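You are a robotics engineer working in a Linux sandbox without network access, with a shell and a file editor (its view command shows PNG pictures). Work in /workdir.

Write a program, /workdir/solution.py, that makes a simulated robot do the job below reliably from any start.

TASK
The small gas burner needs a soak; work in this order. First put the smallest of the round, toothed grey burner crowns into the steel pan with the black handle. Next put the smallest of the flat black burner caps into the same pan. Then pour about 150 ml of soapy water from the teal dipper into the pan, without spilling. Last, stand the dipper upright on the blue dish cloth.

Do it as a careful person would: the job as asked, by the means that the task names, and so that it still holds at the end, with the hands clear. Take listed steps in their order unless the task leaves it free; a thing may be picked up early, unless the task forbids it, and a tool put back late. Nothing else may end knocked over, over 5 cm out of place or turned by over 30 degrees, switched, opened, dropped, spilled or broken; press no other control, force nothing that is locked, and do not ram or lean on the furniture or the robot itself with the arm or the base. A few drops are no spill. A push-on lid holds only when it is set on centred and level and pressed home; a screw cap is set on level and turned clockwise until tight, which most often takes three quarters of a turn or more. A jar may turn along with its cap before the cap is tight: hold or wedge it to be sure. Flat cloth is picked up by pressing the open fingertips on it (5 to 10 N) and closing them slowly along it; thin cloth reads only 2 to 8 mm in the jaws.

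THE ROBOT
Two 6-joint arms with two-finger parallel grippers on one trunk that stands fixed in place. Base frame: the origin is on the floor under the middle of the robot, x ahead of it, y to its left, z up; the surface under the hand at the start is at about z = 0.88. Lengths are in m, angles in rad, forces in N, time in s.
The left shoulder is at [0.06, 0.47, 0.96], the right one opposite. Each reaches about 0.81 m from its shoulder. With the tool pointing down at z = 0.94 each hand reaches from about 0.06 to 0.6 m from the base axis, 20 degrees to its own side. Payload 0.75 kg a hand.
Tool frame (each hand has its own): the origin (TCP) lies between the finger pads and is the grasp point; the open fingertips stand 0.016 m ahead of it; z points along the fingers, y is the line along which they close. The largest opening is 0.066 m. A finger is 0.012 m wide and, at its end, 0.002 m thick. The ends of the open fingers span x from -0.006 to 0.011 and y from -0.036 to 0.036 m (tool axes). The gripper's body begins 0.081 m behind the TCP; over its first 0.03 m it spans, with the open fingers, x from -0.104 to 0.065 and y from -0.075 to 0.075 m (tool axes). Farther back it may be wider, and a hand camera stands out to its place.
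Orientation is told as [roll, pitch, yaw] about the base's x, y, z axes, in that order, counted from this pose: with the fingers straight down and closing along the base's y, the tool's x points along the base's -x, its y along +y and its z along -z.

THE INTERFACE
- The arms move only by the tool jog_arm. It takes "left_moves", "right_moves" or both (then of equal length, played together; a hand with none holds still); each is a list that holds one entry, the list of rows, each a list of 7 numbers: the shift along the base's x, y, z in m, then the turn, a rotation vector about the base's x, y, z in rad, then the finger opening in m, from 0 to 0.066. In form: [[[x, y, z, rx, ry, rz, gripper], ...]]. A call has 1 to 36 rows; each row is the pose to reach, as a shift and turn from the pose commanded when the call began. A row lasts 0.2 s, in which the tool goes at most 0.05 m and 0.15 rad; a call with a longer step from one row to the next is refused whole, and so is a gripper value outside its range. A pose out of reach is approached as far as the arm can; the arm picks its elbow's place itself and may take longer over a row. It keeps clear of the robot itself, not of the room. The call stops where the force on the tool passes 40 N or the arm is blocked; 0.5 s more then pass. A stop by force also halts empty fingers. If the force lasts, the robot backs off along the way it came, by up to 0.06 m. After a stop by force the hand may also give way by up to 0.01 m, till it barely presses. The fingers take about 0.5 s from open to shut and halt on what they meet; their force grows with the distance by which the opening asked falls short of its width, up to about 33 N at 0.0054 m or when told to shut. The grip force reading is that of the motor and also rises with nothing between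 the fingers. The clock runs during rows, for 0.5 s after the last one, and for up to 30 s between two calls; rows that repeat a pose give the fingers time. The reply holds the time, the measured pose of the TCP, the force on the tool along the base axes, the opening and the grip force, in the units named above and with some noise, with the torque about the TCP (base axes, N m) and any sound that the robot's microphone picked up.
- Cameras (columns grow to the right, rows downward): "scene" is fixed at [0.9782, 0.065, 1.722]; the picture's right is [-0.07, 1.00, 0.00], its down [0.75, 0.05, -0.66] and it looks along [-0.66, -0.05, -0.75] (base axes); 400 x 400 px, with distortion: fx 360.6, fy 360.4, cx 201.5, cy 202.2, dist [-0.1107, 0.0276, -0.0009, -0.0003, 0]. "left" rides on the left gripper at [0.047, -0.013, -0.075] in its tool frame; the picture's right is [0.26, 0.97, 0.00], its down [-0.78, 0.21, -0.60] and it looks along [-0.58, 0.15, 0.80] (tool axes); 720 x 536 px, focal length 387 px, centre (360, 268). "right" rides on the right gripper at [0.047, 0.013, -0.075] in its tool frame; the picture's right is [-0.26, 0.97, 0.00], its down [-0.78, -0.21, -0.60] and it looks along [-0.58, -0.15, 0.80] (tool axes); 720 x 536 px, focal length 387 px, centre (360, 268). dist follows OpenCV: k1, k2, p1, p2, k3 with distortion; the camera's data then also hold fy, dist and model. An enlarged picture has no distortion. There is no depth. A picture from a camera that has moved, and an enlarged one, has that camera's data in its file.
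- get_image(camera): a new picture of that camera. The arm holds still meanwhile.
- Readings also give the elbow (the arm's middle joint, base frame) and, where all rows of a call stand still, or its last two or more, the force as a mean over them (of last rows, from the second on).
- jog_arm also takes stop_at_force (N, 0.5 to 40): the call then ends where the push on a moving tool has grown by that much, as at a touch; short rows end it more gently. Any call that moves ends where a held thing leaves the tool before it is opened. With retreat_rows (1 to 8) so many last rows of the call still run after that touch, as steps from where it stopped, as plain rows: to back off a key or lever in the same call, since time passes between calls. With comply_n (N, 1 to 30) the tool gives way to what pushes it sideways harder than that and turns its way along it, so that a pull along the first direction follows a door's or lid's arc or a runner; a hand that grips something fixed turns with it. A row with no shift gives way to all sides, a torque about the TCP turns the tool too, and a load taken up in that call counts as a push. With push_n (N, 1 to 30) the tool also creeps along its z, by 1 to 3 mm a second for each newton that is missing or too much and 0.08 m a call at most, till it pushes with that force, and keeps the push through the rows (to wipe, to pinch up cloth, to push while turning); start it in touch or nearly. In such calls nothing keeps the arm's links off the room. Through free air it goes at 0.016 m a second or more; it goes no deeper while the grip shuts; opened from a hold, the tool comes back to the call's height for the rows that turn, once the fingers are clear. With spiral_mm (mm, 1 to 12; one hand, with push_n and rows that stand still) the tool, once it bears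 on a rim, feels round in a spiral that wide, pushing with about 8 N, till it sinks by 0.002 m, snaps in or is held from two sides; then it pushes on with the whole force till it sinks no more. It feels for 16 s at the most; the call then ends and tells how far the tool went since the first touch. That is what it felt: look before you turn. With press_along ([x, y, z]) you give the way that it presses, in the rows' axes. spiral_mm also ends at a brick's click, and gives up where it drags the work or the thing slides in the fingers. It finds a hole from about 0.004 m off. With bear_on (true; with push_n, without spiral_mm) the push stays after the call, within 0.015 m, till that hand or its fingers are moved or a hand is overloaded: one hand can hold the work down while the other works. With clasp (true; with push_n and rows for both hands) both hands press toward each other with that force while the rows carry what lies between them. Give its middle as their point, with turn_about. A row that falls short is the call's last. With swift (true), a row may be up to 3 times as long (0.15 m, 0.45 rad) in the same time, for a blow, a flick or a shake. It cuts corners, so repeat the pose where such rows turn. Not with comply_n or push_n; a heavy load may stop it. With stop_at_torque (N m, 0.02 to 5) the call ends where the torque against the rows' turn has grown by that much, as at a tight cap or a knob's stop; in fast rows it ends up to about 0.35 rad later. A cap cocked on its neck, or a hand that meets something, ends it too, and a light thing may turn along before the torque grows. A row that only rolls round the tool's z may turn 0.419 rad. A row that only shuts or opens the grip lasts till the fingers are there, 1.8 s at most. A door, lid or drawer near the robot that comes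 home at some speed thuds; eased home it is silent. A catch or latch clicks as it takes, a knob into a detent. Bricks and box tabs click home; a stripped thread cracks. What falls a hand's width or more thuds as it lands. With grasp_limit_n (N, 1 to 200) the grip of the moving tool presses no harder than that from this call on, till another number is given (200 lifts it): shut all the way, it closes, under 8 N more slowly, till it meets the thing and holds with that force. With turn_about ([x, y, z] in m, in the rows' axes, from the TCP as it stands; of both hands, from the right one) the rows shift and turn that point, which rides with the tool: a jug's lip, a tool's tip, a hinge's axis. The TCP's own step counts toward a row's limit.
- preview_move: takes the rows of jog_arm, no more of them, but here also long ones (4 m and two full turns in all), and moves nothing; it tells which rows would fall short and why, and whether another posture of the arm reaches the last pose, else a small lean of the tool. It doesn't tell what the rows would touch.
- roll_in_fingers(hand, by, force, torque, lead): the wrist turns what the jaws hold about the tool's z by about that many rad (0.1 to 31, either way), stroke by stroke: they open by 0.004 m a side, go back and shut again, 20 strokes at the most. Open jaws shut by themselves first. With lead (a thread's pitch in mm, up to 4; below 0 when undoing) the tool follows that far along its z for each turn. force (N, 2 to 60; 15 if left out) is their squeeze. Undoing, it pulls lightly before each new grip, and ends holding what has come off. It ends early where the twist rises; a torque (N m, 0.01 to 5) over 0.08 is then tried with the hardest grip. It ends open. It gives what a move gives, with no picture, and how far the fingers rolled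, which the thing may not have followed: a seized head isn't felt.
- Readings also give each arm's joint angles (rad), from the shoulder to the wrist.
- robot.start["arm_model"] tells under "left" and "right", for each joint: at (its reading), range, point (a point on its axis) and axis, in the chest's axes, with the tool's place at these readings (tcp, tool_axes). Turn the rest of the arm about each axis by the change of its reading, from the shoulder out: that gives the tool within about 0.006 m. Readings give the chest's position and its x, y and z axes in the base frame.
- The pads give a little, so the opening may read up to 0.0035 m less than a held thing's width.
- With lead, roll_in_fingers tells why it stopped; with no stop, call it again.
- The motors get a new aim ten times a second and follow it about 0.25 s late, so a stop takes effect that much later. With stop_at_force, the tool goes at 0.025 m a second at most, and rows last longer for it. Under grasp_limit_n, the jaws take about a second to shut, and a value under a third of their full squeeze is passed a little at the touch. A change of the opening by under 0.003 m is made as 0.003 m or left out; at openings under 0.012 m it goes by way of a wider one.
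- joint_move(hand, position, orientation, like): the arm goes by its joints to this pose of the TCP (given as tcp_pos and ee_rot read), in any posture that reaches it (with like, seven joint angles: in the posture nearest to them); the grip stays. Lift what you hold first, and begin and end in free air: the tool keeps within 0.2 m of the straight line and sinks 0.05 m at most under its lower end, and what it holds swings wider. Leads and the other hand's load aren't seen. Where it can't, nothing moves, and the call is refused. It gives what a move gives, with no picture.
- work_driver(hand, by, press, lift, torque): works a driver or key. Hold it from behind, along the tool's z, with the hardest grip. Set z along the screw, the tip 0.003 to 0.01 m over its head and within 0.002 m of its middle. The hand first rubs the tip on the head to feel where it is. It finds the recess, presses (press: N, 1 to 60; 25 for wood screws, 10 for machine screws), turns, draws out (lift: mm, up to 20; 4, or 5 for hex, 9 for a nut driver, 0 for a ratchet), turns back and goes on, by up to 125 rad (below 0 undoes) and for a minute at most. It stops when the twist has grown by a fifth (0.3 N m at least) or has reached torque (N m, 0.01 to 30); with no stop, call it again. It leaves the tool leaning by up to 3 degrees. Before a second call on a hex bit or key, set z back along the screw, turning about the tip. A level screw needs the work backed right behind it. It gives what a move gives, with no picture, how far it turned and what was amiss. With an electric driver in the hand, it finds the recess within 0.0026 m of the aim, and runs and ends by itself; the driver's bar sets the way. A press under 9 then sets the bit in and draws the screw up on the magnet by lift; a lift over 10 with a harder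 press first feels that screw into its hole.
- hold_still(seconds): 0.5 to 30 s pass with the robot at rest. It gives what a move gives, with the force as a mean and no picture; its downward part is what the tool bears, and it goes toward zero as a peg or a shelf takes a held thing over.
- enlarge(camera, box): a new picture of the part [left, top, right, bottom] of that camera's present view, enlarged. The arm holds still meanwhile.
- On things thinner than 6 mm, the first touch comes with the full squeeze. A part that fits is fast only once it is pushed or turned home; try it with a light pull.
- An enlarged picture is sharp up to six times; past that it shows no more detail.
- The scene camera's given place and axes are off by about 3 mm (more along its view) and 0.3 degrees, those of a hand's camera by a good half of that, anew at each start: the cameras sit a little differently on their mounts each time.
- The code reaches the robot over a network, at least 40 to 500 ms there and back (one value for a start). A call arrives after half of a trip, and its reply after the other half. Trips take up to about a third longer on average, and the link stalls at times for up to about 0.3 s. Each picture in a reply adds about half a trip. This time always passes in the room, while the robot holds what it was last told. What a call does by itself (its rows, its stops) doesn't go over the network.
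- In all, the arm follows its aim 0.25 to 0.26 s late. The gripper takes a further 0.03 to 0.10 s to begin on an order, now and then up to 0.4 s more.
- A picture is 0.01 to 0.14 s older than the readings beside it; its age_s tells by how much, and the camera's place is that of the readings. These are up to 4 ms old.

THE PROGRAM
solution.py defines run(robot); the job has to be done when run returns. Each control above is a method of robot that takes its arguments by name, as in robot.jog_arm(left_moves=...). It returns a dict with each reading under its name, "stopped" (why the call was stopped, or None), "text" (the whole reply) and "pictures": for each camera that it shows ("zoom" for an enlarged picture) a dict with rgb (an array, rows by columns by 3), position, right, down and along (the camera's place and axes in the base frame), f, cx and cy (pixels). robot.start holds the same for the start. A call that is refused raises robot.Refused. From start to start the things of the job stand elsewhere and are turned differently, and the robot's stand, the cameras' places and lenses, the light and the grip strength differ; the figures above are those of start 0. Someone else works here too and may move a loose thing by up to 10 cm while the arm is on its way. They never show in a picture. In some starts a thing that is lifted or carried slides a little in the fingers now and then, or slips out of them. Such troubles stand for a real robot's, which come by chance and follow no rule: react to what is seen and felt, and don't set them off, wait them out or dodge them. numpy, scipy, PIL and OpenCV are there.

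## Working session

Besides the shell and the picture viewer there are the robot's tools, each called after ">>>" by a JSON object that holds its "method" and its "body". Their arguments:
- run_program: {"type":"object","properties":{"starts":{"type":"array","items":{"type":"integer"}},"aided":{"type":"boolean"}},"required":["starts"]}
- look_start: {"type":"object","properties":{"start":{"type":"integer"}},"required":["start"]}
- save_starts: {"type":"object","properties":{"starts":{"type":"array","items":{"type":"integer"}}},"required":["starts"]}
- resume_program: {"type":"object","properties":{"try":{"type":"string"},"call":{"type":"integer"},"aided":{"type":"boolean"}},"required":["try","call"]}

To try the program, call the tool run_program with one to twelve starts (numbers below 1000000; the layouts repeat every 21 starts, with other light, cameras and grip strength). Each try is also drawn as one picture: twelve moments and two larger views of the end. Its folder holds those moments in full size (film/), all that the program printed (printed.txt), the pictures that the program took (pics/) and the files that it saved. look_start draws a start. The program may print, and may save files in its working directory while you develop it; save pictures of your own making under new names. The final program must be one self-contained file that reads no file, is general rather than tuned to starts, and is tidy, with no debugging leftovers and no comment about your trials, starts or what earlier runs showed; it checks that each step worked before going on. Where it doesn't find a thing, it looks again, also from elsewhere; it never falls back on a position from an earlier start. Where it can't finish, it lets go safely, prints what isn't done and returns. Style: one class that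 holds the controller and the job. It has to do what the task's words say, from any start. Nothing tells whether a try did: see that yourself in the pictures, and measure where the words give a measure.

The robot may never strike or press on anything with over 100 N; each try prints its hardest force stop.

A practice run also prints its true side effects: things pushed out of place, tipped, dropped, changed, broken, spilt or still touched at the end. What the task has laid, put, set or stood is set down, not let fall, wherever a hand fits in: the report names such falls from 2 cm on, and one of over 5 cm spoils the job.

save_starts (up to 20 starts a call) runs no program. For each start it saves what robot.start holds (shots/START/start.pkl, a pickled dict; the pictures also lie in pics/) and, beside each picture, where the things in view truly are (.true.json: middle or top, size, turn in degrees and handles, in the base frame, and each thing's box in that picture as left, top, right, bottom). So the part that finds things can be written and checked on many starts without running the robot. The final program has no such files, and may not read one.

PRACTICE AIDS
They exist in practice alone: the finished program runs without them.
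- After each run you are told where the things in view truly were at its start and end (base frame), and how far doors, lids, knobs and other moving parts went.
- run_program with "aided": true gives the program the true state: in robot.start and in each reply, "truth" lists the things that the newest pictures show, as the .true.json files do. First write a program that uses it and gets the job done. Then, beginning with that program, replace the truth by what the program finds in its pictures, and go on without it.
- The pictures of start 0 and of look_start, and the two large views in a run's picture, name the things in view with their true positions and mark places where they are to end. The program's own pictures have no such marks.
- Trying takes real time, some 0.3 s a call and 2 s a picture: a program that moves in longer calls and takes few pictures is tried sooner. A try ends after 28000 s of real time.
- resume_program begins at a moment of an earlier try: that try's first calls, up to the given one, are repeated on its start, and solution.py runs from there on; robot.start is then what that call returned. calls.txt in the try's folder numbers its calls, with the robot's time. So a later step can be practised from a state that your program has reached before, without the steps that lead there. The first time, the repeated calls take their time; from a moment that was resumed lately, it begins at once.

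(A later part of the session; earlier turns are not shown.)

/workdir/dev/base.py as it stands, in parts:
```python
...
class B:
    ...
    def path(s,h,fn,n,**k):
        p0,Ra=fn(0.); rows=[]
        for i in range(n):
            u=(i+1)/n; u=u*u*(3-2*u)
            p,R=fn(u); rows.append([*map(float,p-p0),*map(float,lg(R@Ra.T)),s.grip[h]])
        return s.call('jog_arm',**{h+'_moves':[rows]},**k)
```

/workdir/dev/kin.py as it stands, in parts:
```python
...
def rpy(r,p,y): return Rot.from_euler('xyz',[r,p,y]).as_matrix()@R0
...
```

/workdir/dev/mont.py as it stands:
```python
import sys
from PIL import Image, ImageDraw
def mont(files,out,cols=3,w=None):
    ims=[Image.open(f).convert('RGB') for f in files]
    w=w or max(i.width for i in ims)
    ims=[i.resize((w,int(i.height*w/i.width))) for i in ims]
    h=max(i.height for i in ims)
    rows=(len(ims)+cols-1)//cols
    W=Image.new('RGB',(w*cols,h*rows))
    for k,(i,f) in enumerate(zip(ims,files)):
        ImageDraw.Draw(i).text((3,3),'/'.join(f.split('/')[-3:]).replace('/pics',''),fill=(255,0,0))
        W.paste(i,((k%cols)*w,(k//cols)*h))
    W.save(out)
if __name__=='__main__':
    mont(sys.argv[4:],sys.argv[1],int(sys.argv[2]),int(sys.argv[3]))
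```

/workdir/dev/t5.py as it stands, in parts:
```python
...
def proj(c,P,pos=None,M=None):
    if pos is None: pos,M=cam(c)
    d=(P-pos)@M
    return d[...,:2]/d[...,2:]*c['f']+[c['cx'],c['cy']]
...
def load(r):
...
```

View /tmp/m.png

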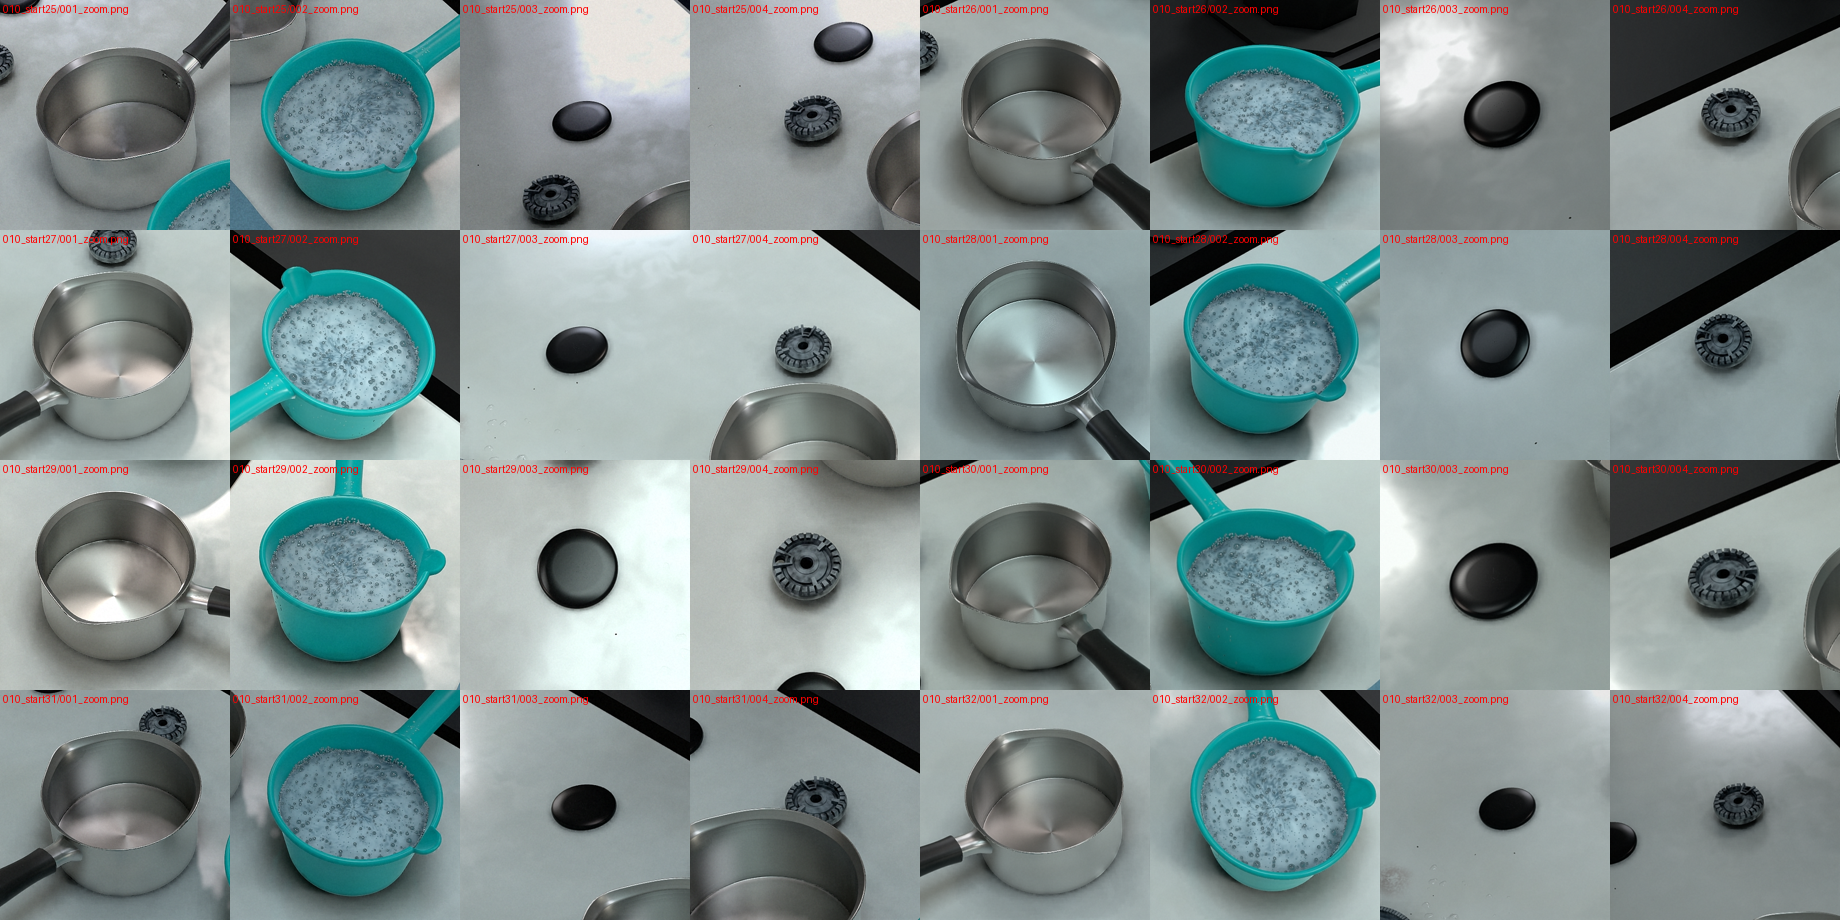

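View /tmp/m2.png

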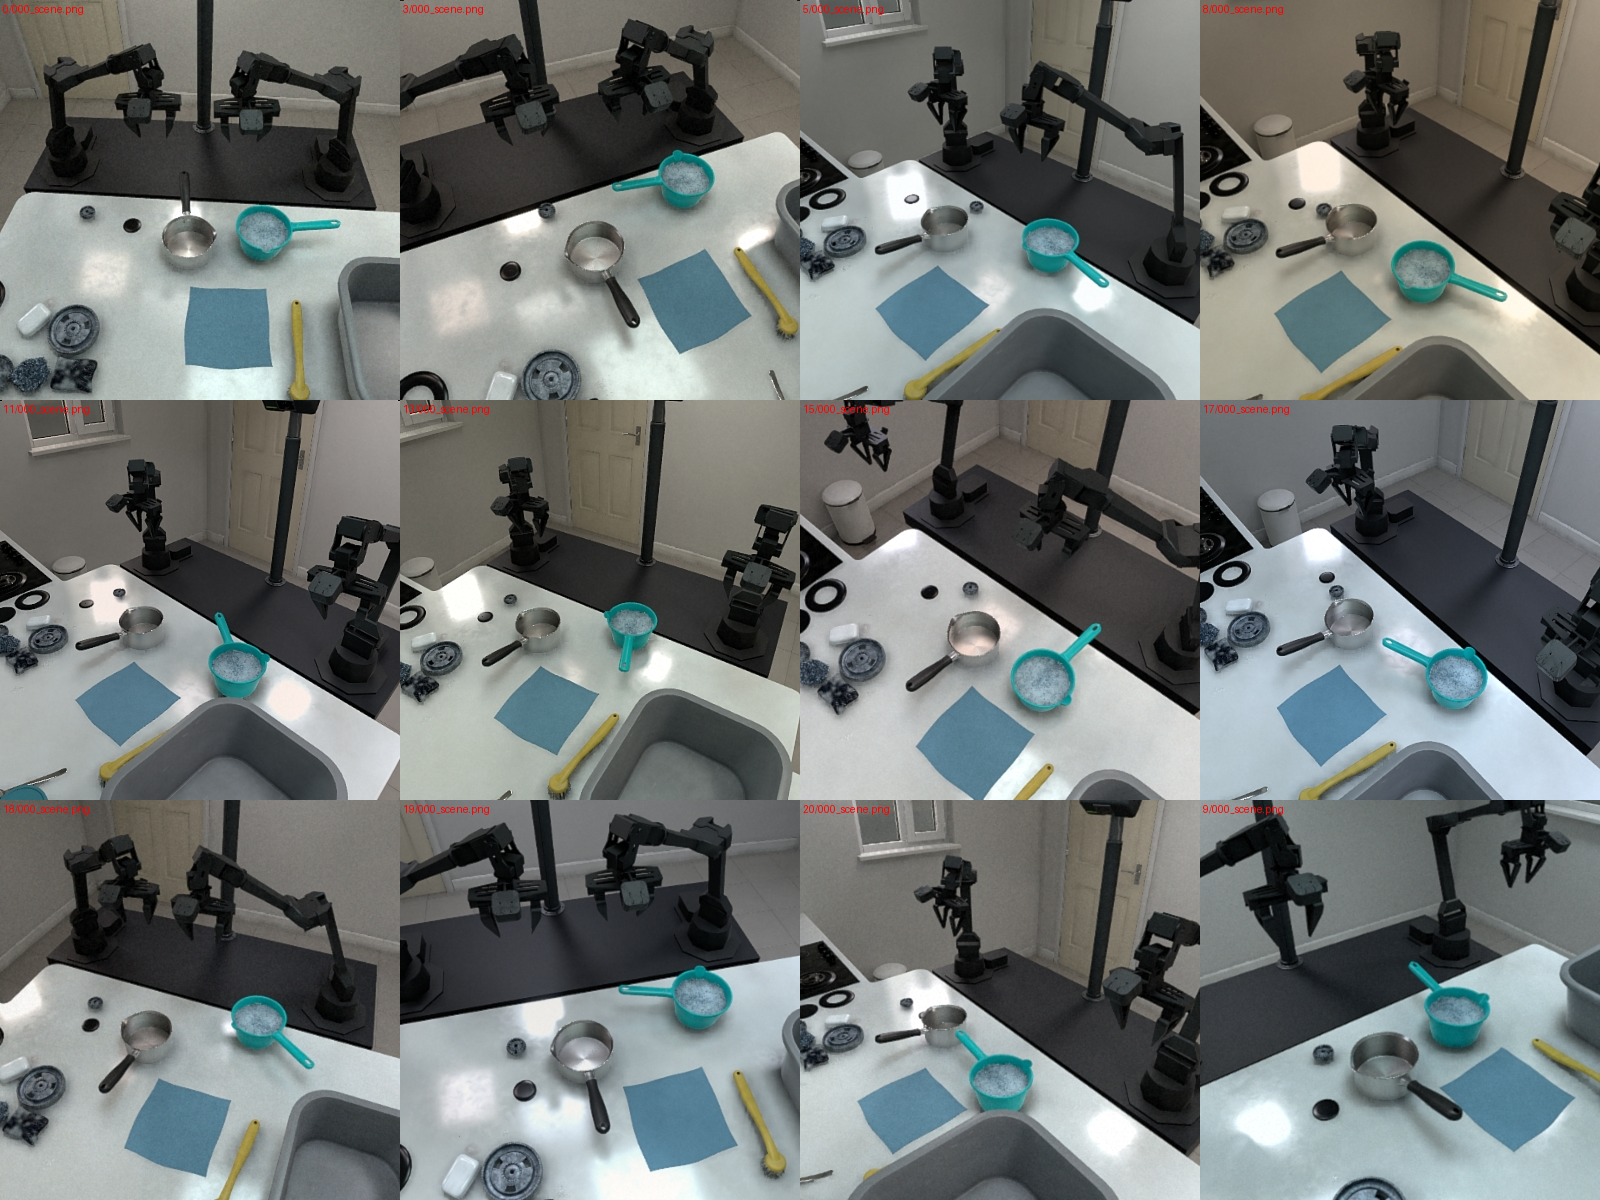

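```bash
cd /workdir; ls runs/009_start0/pics/*.png | tr '\n' ' '; echo; ls runs/007_start8/pics/*.png | sed 's/.*\///' | tr '\n' ' '; echo; ls runs/007_start0/pics/*.png | sed 's/.*\///'| tr '\n' ' '; python3 - <<'E'
import pickle
L=pickle.load(open('runs/009_start0/log.pkl','rb'))
last=None
for i,(n,k,o) in enumerate(L):
    if 'right_finger_gap' in o: last=o
    if n in('get_image','enlarge'): print(i,n,k,last['right_finger_gap'],last['right_tcp_pos'],last['right_ee_rot'])
E
```

```text
runs/009_start0/pics/000_left.png runs/009_start0/pics/000_right.png runs/009_start0/pics/000_scene.png runs/009_start0/pics/006_zoom.png runs/009_start0/pics/011_zoom.png runs/009_start0/pics/016_zoom.png 
000_left.png 000_right.png 000_scene.png 004_right.png 005_zoom.png 008_left.png 013_left.png 015_scene.png 016_zoom.png 017_left.png 019_scene.png 020_left.png 022_scene.png 023_left.png 025_scene.png 026_left.png 028_scene.png 029_left.png 031_scene.png 034_scene.png 036_scene.png 038_scene.png 039_zoom.png 040_right.png 042_scene.png 043_zoom.png 044_right.png 046_scene.png 047_zoom.png 048_right.png 050_scene.png 051_zoom.png 052_right.png 054_scene.png 055_zoom.png 056_right.png 058_scene.png 059_zoom.png 060_right.png 062_scene.png 063_zoom.png 064_right.png 066_scene.png 067_zoom.png 068_right.png 070_scene.png 071_zoom.png 072_right.png 073_left.png 076_scene.png 077_zoom.png 078_right.png 080_scene.png 082_scene.png 085_scene.png 086_zoom.png 
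000_left.png 000_right.png 000_scene.png 004_right.png 005_zoom.png 008_left.png 011_left.png 014_scene.png 015_zoom.png 016_left.png 018_scene.png 019_left.png 021_scene.png 022_left.png 024_scene.png 025_left.png 027_scene.png 028_left.png 030_scene.png 033_scene.png 035_scene.png 037_scene.png 038_zoom.png 039_right.png 041_scene.png 042_zoom.png 043_right.png 045_scene.png 046_zoom.png 047_right.png 049_scene.png 050_zoom.png 051_right.png 053_scene.png 054_zoom.png 055_right.png 057_scene.png 058_zoom.png 059_right.png 061_scene.png 062_zoom.png 063_right.png 065_scene.png 066_zoom.png 067_right.png 069_scene.png 070_zoom.png 071_right.png 072_left.png 075_scene.png 076_zoom.png 077_right.png 079_scene.png 081_scene.png 084_scene.png 085_zoom.png 5 enlarge {'camera': 'scene', 'box': [79, 209, 145, 275]} 0.054 [0.519, -0.1709, 0.9767] [-0.005, -0.956, 0.485]
9 enlarge {'camera': 'scene', 'box': [79, 209, 145, 275]} 0.054 [0.5209, -0.1686, 0.981] [0.969, 0.0, -1.098]
13 enlarge {'camera': 'scene', 'box': [79, 209, 145, 275]} 0.054 [0.5217, -0.1729, 0.9778] [0.686, 0.677, -1.726]
```

```bash
cd /workdir; a=runs/007_start8/pics; b=runs/007_start0/pics; python3 dev/mont.py /tmp/m.png 4 450 $a/038_scene.png $a/039_zoom.png $a/059_zoom.png $a/060_right.png $b/037_scene.png $b/038_zoom.png $b/058_zoom.png $b/059_right.png $a/063_zoom.png $a/067_zoom.png $b/062_zoom.png $b/084_scene.png
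```

```text
(no output)
```

View /tmp/m.png

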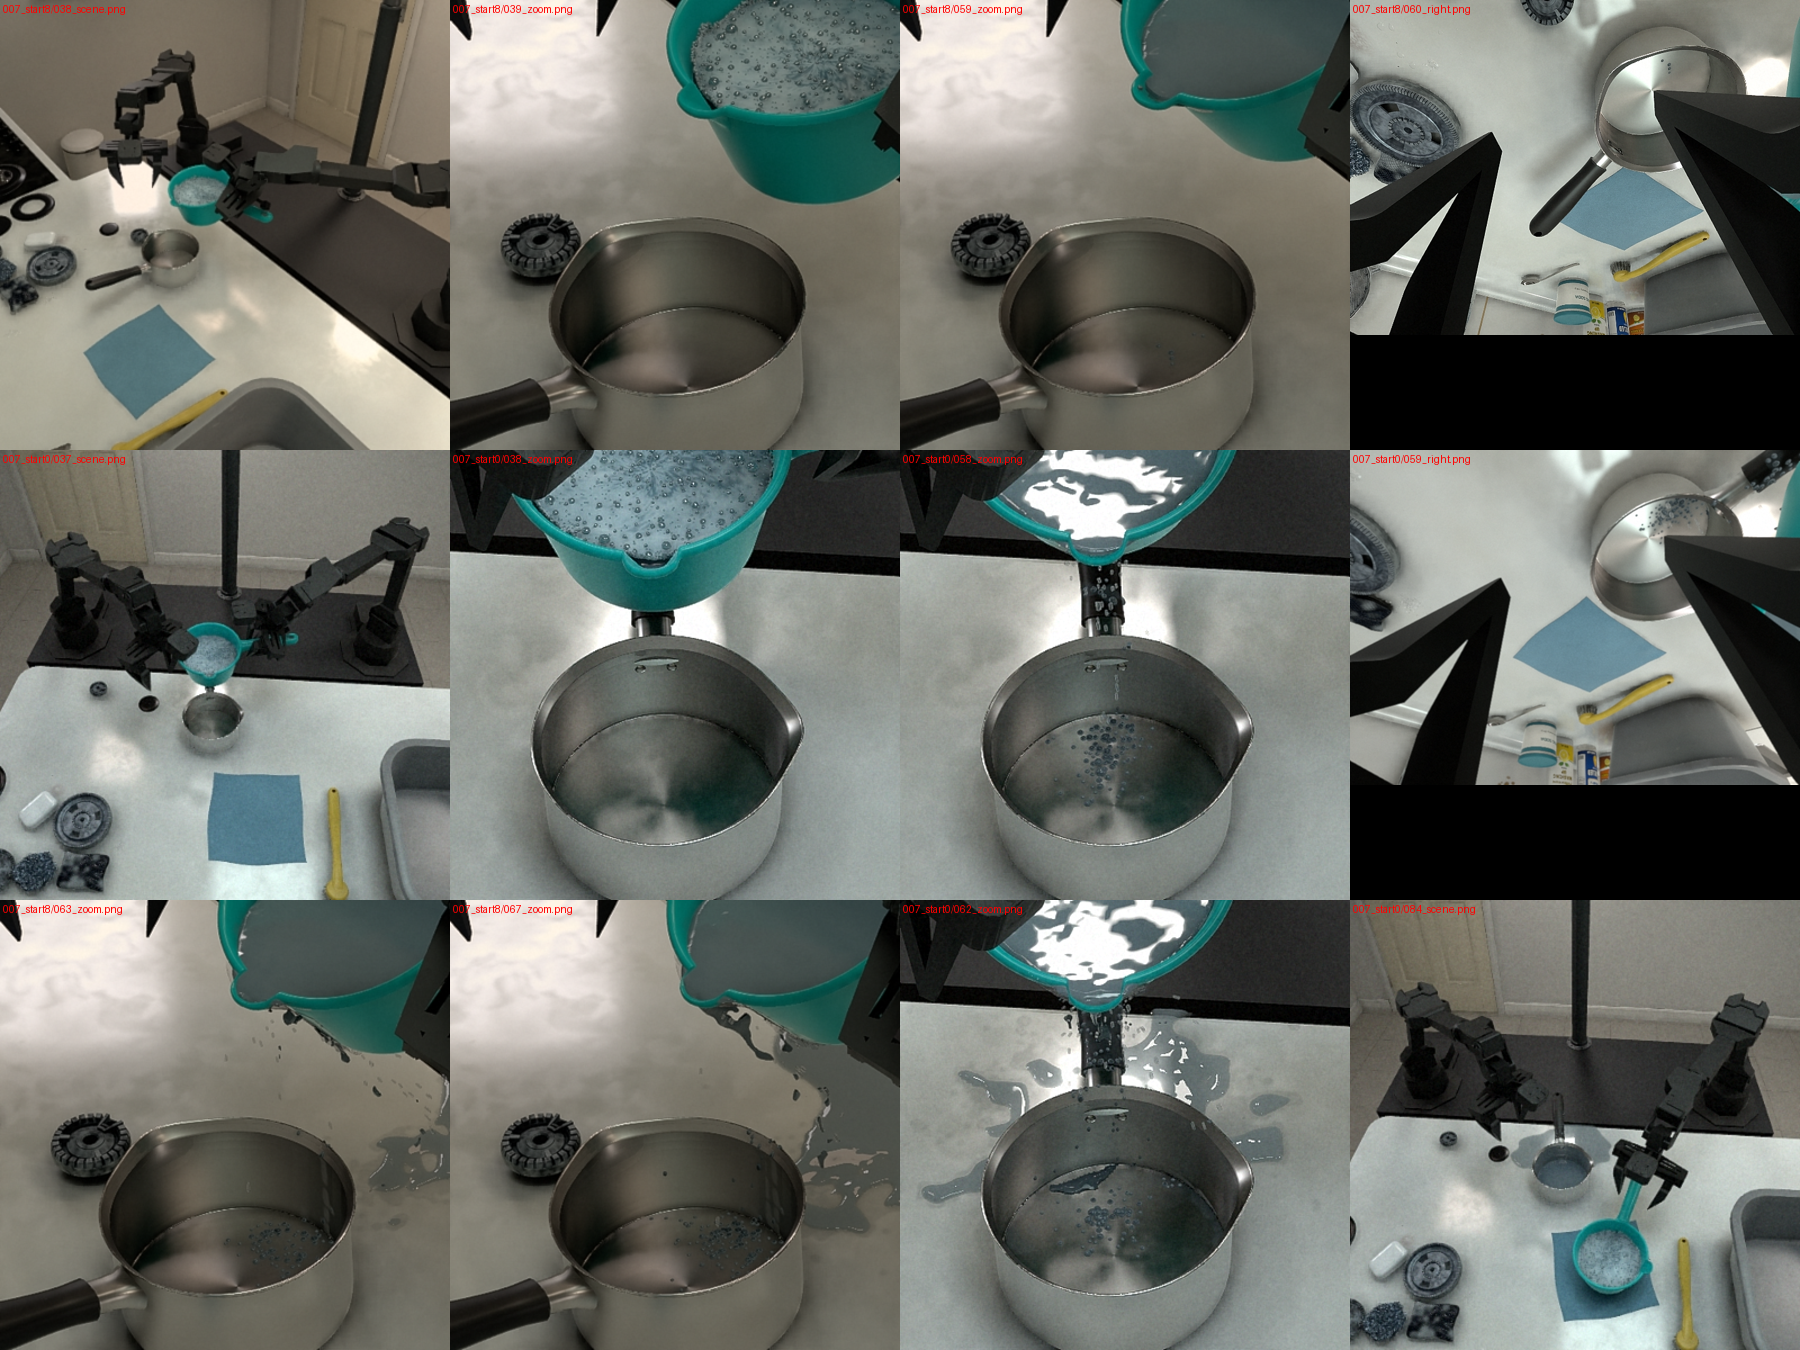

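```bash
cd /workdir; cat > /tmp/a.py <<'E'
import pickle,sys,cv2
sys.path.insert(0,'dev')
from kin import *
np.set_printoptions(precision=1,suppress=True,linewidth=180)
from t5 import proj
for s in range(21):
    st=pickle.load(open(f'shots/{s}/start.pkl','rb')); out=[]
    for h in ['right','left']:
        c=st['pictures'][h]; p=np.array(st[h+'_tcp_pos']); R=rpy(*st[h+'_ee_rot'])
        lp=R.T@(c['position']-p)
        u=proj(c,p+np.array([[.011,-.033,.016],[.011,.033,.016],[-.006,-.033,.016],[-.006,.033,.016]])@R.T)
        out+= [lp*1000]
        if s==0: print(u)
    print(s,*out)
ims=[]
for s in range(0,12):
    st=pickle.load(open(f'shots/{s}/start.pkl','rb'))
    im=st['pictures']['right']['rgb'][100:260,160:560].astype(float); im=np.clip((im/255)**.5*255,0,255).astype(np.uint8)
    ims.append(im)
cv2.imwrite('/tmp/m.png',np.vstack([np.hstack(ims[i*3:i*3+3]) for i in range(4)])[...,::-1])
E
python3 /tmp/a.py; python3 dev/t5.py | grep -v '^        '
```

```text
[[222.9 201.3]
 [480.6 135.1]
 [250.5 253.5]
 [485.8 199. ]]
[[237.5 143.4]
 [492.  206.6]
 [232.8 205.6]
 [465.4 257.7]]
0 [ 46.4  13.1 -75.1] [ 48.6 -13.  -75.4]
1 [ 47.5  12.2 -75.3] [ 46.1 -12.  -75.3]
2 [ 48.   12.6 -75.1] [ 45.4 -12.2 -75.7]
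3 [ 47.   13.1 -74.9] [ 47.4 -13.6 -75.4]
4 [ 46.7  13.6 -75.3] [ 47.8 -14.  -75.6]
5 [ 47.7  12.1 -75.3] [ 45.9 -11.8 -75.3]
6 [ 46.5  12.1 -75.2] [ 48.1 -12.1 -75.5]
7 [ 47.7  11.8 -75.2] [ 46.5 -11.4 -75.4]
8 [ 46.2  12.2 -75.2] [ 48.5 -12.2 -75.4]
9 [ 46.4  12.5 -75.3] [ 47.9 -12.6 -75.6]
10 [ 48.2  12.8 -75.2] [ 45.6 -12.8 -75.6]
11 [ 47.5  13.4 -75.1] [ 46.8 -13.4 -75.6]
12 [ 46.5  13.  -75.1] [ 48.3 -13.5 -75.8]
13 [ 47.9  12.5 -75.1] [ 46.1 -12.9 -75.4]
14 [ 47.8  12.9 -75.5] [ 46.  -13.2 -75.7]
15 [ 47.1  11.7 -75.3] [ 46.9 -11.5 -75.4]
16 [ 47.1  11.8 -75.1] [ 47.  -11.2 -75.5]
17 [ 46.2  12.8 -75.3] [ 48.3 -12.4 -75.5]
18 [ 47.3  12.  -75. ] [ 46.8 -11.8 -75.6]
19 [ 46.9  11.6 -75.2] [ 47.6 -11.3 -75.7]
20 [ 46.3  13.1 -75.3] [ 48.3 -13.1 -75.7]
008_start0 41
    rms mm 8.24 cam [ 3.   1.  11.2] [-0.3 -3.3 -0.4] dq [0. 0. 0. 0. 0. 0.] T [0. 0. 0.] [0. 0. 0.] [0. 0. 0. 0. 0.]
   T rms mm 5.1 cam [ 7.3 -6.7  2.6] [ 0.  0. -0.] dq [-0. -0.  0.  0.  0. -0.] T [-1.  -2.9 -0.7] [ 9.5  8.5 -2.6] [0. 0. 0. 0. 0.]
   J rms mm 1.66 cam [-1.8 -3.9  1.5] [-0.   0.4  0. ] dq [ 1.9 -2.4  2.5 -1.8 -4.   0.3] T [0. 0. 0.] [0. 0. 0.] [0. 0. 0. 0. 0.]
   JF rms mm 1.49 cam [-0.5 -4.1  2.6] [-0.1  0.   0. ] dq [ 1.9 -2.2  2.  -1.9 -3.7  0.1] T [ 0.  0. -0.] [ 0.  0. -0.] [ 0.2  2.2 -1.6  0.8  0.5]
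   JT rms mm 1.31 cam [-1.2 -3.2  1.2] [0. 0. 0.] dq [ 0.6 -0.4  0.4 -1.9 -3.5 -0.2] T [ 0.1  0.3 -0.4] [-11.4   0.4   0.5] [0. 0. 0. 0. 0.]
   JFT rms mm 1.29 cam [-0.9 -3.4  2. ] [0. 0. 0.] dq [ 0.7 -0.3  0.4 -1.9 -3.4 -0.2] T [ 0.   0.2 -0.4] [-11.2   0.4   1.7] [-0.2  0.3 -0.3  0.   0.1]
008_start1 48
    rms mm 7.42 cam [-3.1 -3.  -0.7] [-2.1  2.2 -1.3] dq [0. 0. 0. 0. 0. 0.] T [0. 0. 0.] [0. 0. 0.] [0. 0. 0. 0. 0.]
   T rms mm 4.53 cam [-9.7 -7.7  0.5] [0. 0. 0.] dq [-0. -0.  0.  0.  0.  0.] T [-2.4  2.8 -0.4] [-8.9  9.   0.9] [0. 0. 0. 0. 0.]
   J rms mm 1.23 cam [-1.2 -0.1  3.4] [ 0.1 -0.  -0. ] dq [-1.3 -0.5  0.2  3.4 -0.  -1.4] T [0. 0. 0.] [0. 0. 0.] [0. 0. 0. 0. 0.]
   JF rms mm 1.22 cam [-1.4  0.   4.6] [ 0.1  0.  -0. ] dq [-1.3 -0.7  0.3  3.4  0.  -1.4] T [ 0. -0.  0.] [ 0. -0. -0.] [ 0.1  0.1 -0.6  0.1  0.3]
   JT rms mm 1.22 cam [-1.1  0.2  3.5] [-0. -0. -0.] dq [-1.1 -0.5  0.1  3.5  0.  -0.3] T [ 0.2 -0.1 -1. ] [ 0.5 -2.2 -1.3] [0. 0. 0. 0. 0.]
   JFT rms mm 1.21 cam [-1.   0.1  2.8] [-0. -0. -0.] dq [-1.1 -0.6  0.2  3.5  0.1 -0.3] T [ 0.1 -0.1 -1.1] [ 0.9 -1.6 -2.2] [ 0.   0.2 -0.1  0.5  0.1]
008_start6 40
    rms mm 10.54 cam [2.5 0.6 6.4] [-3.8 -0.9  0.4] dq [0. 0. 0. 0. 0. 0.] T [0. 0. 0.] [0. 0. 0.] [0. 0. 0. 0. 0.]
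   T rms mm 6.97 cam [ -1.2 -14.6  -5.1] [-0. -0.  0.] dq [-0.  0.  0.  0.  0.  0.] T [-3.1  0.  -0.1] [-5.7 23.6 -6.9] [0. 0. 0. 0. 0.]
   J rms mm 2.63 cam [ 5.3 -2.9 -0.3] [-0.2 -0.3  0. ] dq [-0.   0.1 -0.3  2.5 -1.8 -0.3] T [0. 0. 0.] [0. 0. 0.] [0. 0. 0. 0. 0.]
   JF rms mm 2.57 cam [ 2.9 -1.1 -5.4] [ 0.1 -0.  -0. ] dq [ 0.2  0.1  0.5  2.2 -2.3 -0.2] T [ 0. -0.  0.] [-0.  0.  0.] [ 0.6 -1.2 -0.9  2.  -0.6]
   JT rms mm 2.03 cam [ 1.9 -1.3  0.1] [0. 0. 0.] dq [-0.8  0.4 -0.7  2.1 -2.3 -0.2] T [-0.1  0.2 -0.6] [-11.7   0.5   1.1] [0. 0. 0. 0. 0.]
   JFT rms mm 2.03 cam [ 1.6 -1.   1.2] [0. 0. 0.] dq [-0.7  0.5 -0.5  2.  -2.5 -0.2] T [ 0.   0.2 -0.6] [-11.5   0.6   4.1] [ 0.1 -0.3 -1.  -0.3 -0.5]
```

View /tmp/m.png

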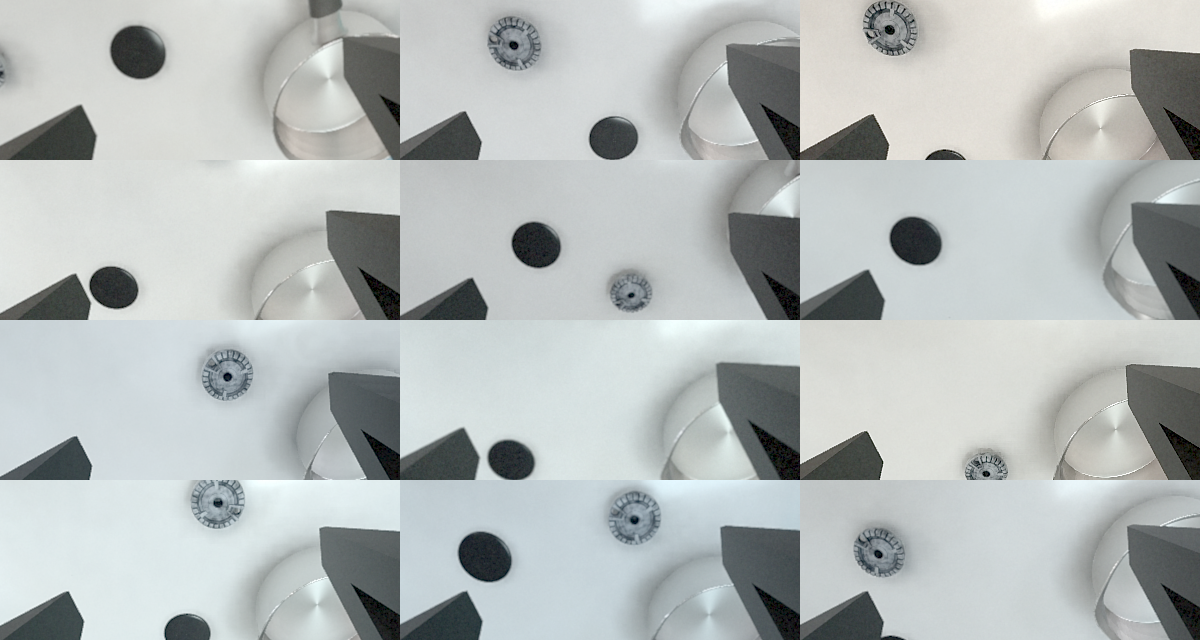

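```bash
cd /workdir; cat > dev/geo.py <<'E'
import pickle,json,cv2,numpy as np
from types import SimpleNamespace as Record
from scipy.optimize import least_squares
from scipy.spatial.transform import Rotation
np.set_printoptions(precision=4,suppress=True,linewidth=180)
def turn(w): return Rotation.from_rotvec(w).as_matrix()
def heading(a): a=np.asarray(a,float); return np.stack([np.cos(a),np.sin(a),0*a],-1)
def view_of(c):
    return Record(rgb=c['rgb'],pos=np.array(c['position'],float),axes=np.c_[c['right'],c['down'],c['along']],f=np.array([c['f'],c.get('fy',c['f'])]),c=np.array([c['cx'],c['cy']]),dist=c.get('dist'))
def project(v,P):
    d=(P-v.pos)@v.axes; xy=d[...,:2]/np.maximum(d[...,2:],1e-3)
    if v.dist is not None:
        r2=np.minimum((xy**2).sum(-1,keepdims=True),1.5); xy=xy*(1+v.dist[0]*r2+v.dist[1]*r2*r2)
    return xy*v.f+v.c
def sample(im,uv):
    uv=(uv-.5).astype(np.float32)
    return cv2.remap(im,uv[...,0],uv[...,1],cv2.INTER_LINEAR,borderMode=cv2.BORDER_REPLICATE)
def top(v,im,c,half,res):
    s=np.arange(-half,half+1e-9,res); P=np.stack(np.broadcast_arrays(c[0]+s[:,None],c[1]+s[None],c[2]),-1)
    return sample(im,project(v,P)),P
def ring(r,z,n=72): return heading(np.arange(n)*2*np.pi/n)*r+[0,0,z]
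def logs(pat):
    import glob
    for f in sorted(glob.glob(f'/workdir/runs/{pat}/log.pkl')): yield f.split('/')[-2],pickle.load(open(f,'rb'))
def tile(ims,cols,out='/tmp/m.png'):
    h=max(i.shape[0] for i in ims); w=max(i.shape[1] for i in ims); rows=(len(ims)+cols-1)//cols
    W=np.zeros((h*rows,w*cols,3),np.uint8)
    for k,i in enumerate(ims):
        if i.ndim==2: i=np.dstack([i]*3)
        W[k//cols*h:k//cols*h+i.shape[0],k%cols*w:k%cols*w+i.shape[1]]=i
    cv2.imwrite(out,W[...,::-1])
def dots(im,uv,col,k=1):
    for u in np.reshape(uv,(-1,2)):
        if np.all(np.abs(u)<5000): cv2.circle(im,(int(u[0]*k),int(u[1]*k)),1,col,-1)
E
cat > /tmp/a.py <<'E'
import sys; sys.path.insert(0,'/workdir/dev')
from geo import *
ims=[]
for n,L in list(logs('010*'))[:6]:
    T={t['name']:t for t in L[0][2]['truth']}
    t=T['milk pan']; y=np.radians(t['yaw']); C=np.array(t['handles'][0])-.16*heading(y); C[2]=.88
    v=view_of(L[1][2]['pictures']['zoom'])
    # camera error from the cap
    vc=view_of(L[3][2]['pictures']['zoom']); cc=np.array(T['small burner cap']['centre']); cc[2]=.883
    im,P=top(vc,vc.rgb[...,1].astype(np.float32),cc,.04,.0005); m=im<.5*np.median(im); k=max(cv2.findContours(m.astype(np.uint8),0,1)[0],key=len); M=cv2.moments(cv2.convexHull(k))
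    e=np.array([M['m01']/M['m00'],M['m10']/M['m00'],80])*.0005-.04; print(n,e, np.sqrt(M['m00']/np.pi)*.0005)
    im=cv2.resize(v.rgb,None,fx=1.5,fy=1.5,interpolation=cv2.INTER_CUBIC)
    dots(im,project(v,C+e+ring(.069,.07)),(255,0,0),1.5); dots(im,project(v,C+e+ring(.062,.002)),(0,255,0),1.5)
    ims.append(im)
tile(ims,3)
E
python3 /tmp/a.py
```

```text
010_start21 [0.0039 0.0005 0.    ] 0.027022266353983262
010_start22 [-0.0025 -0.0078  0.    ] 0.026886460375501058
010_start23 [0.0019 0.0057 0.    ] 0.026864993545243455
010_start24 [0.0055 0.0106 0.    ] 0.026952972706975317
010_start25 [0.0012 0.0108 0.    ] 0.027421296990435363
010_start26 [0.0019 0.0029 0.    ] 0.027214472761347683
```

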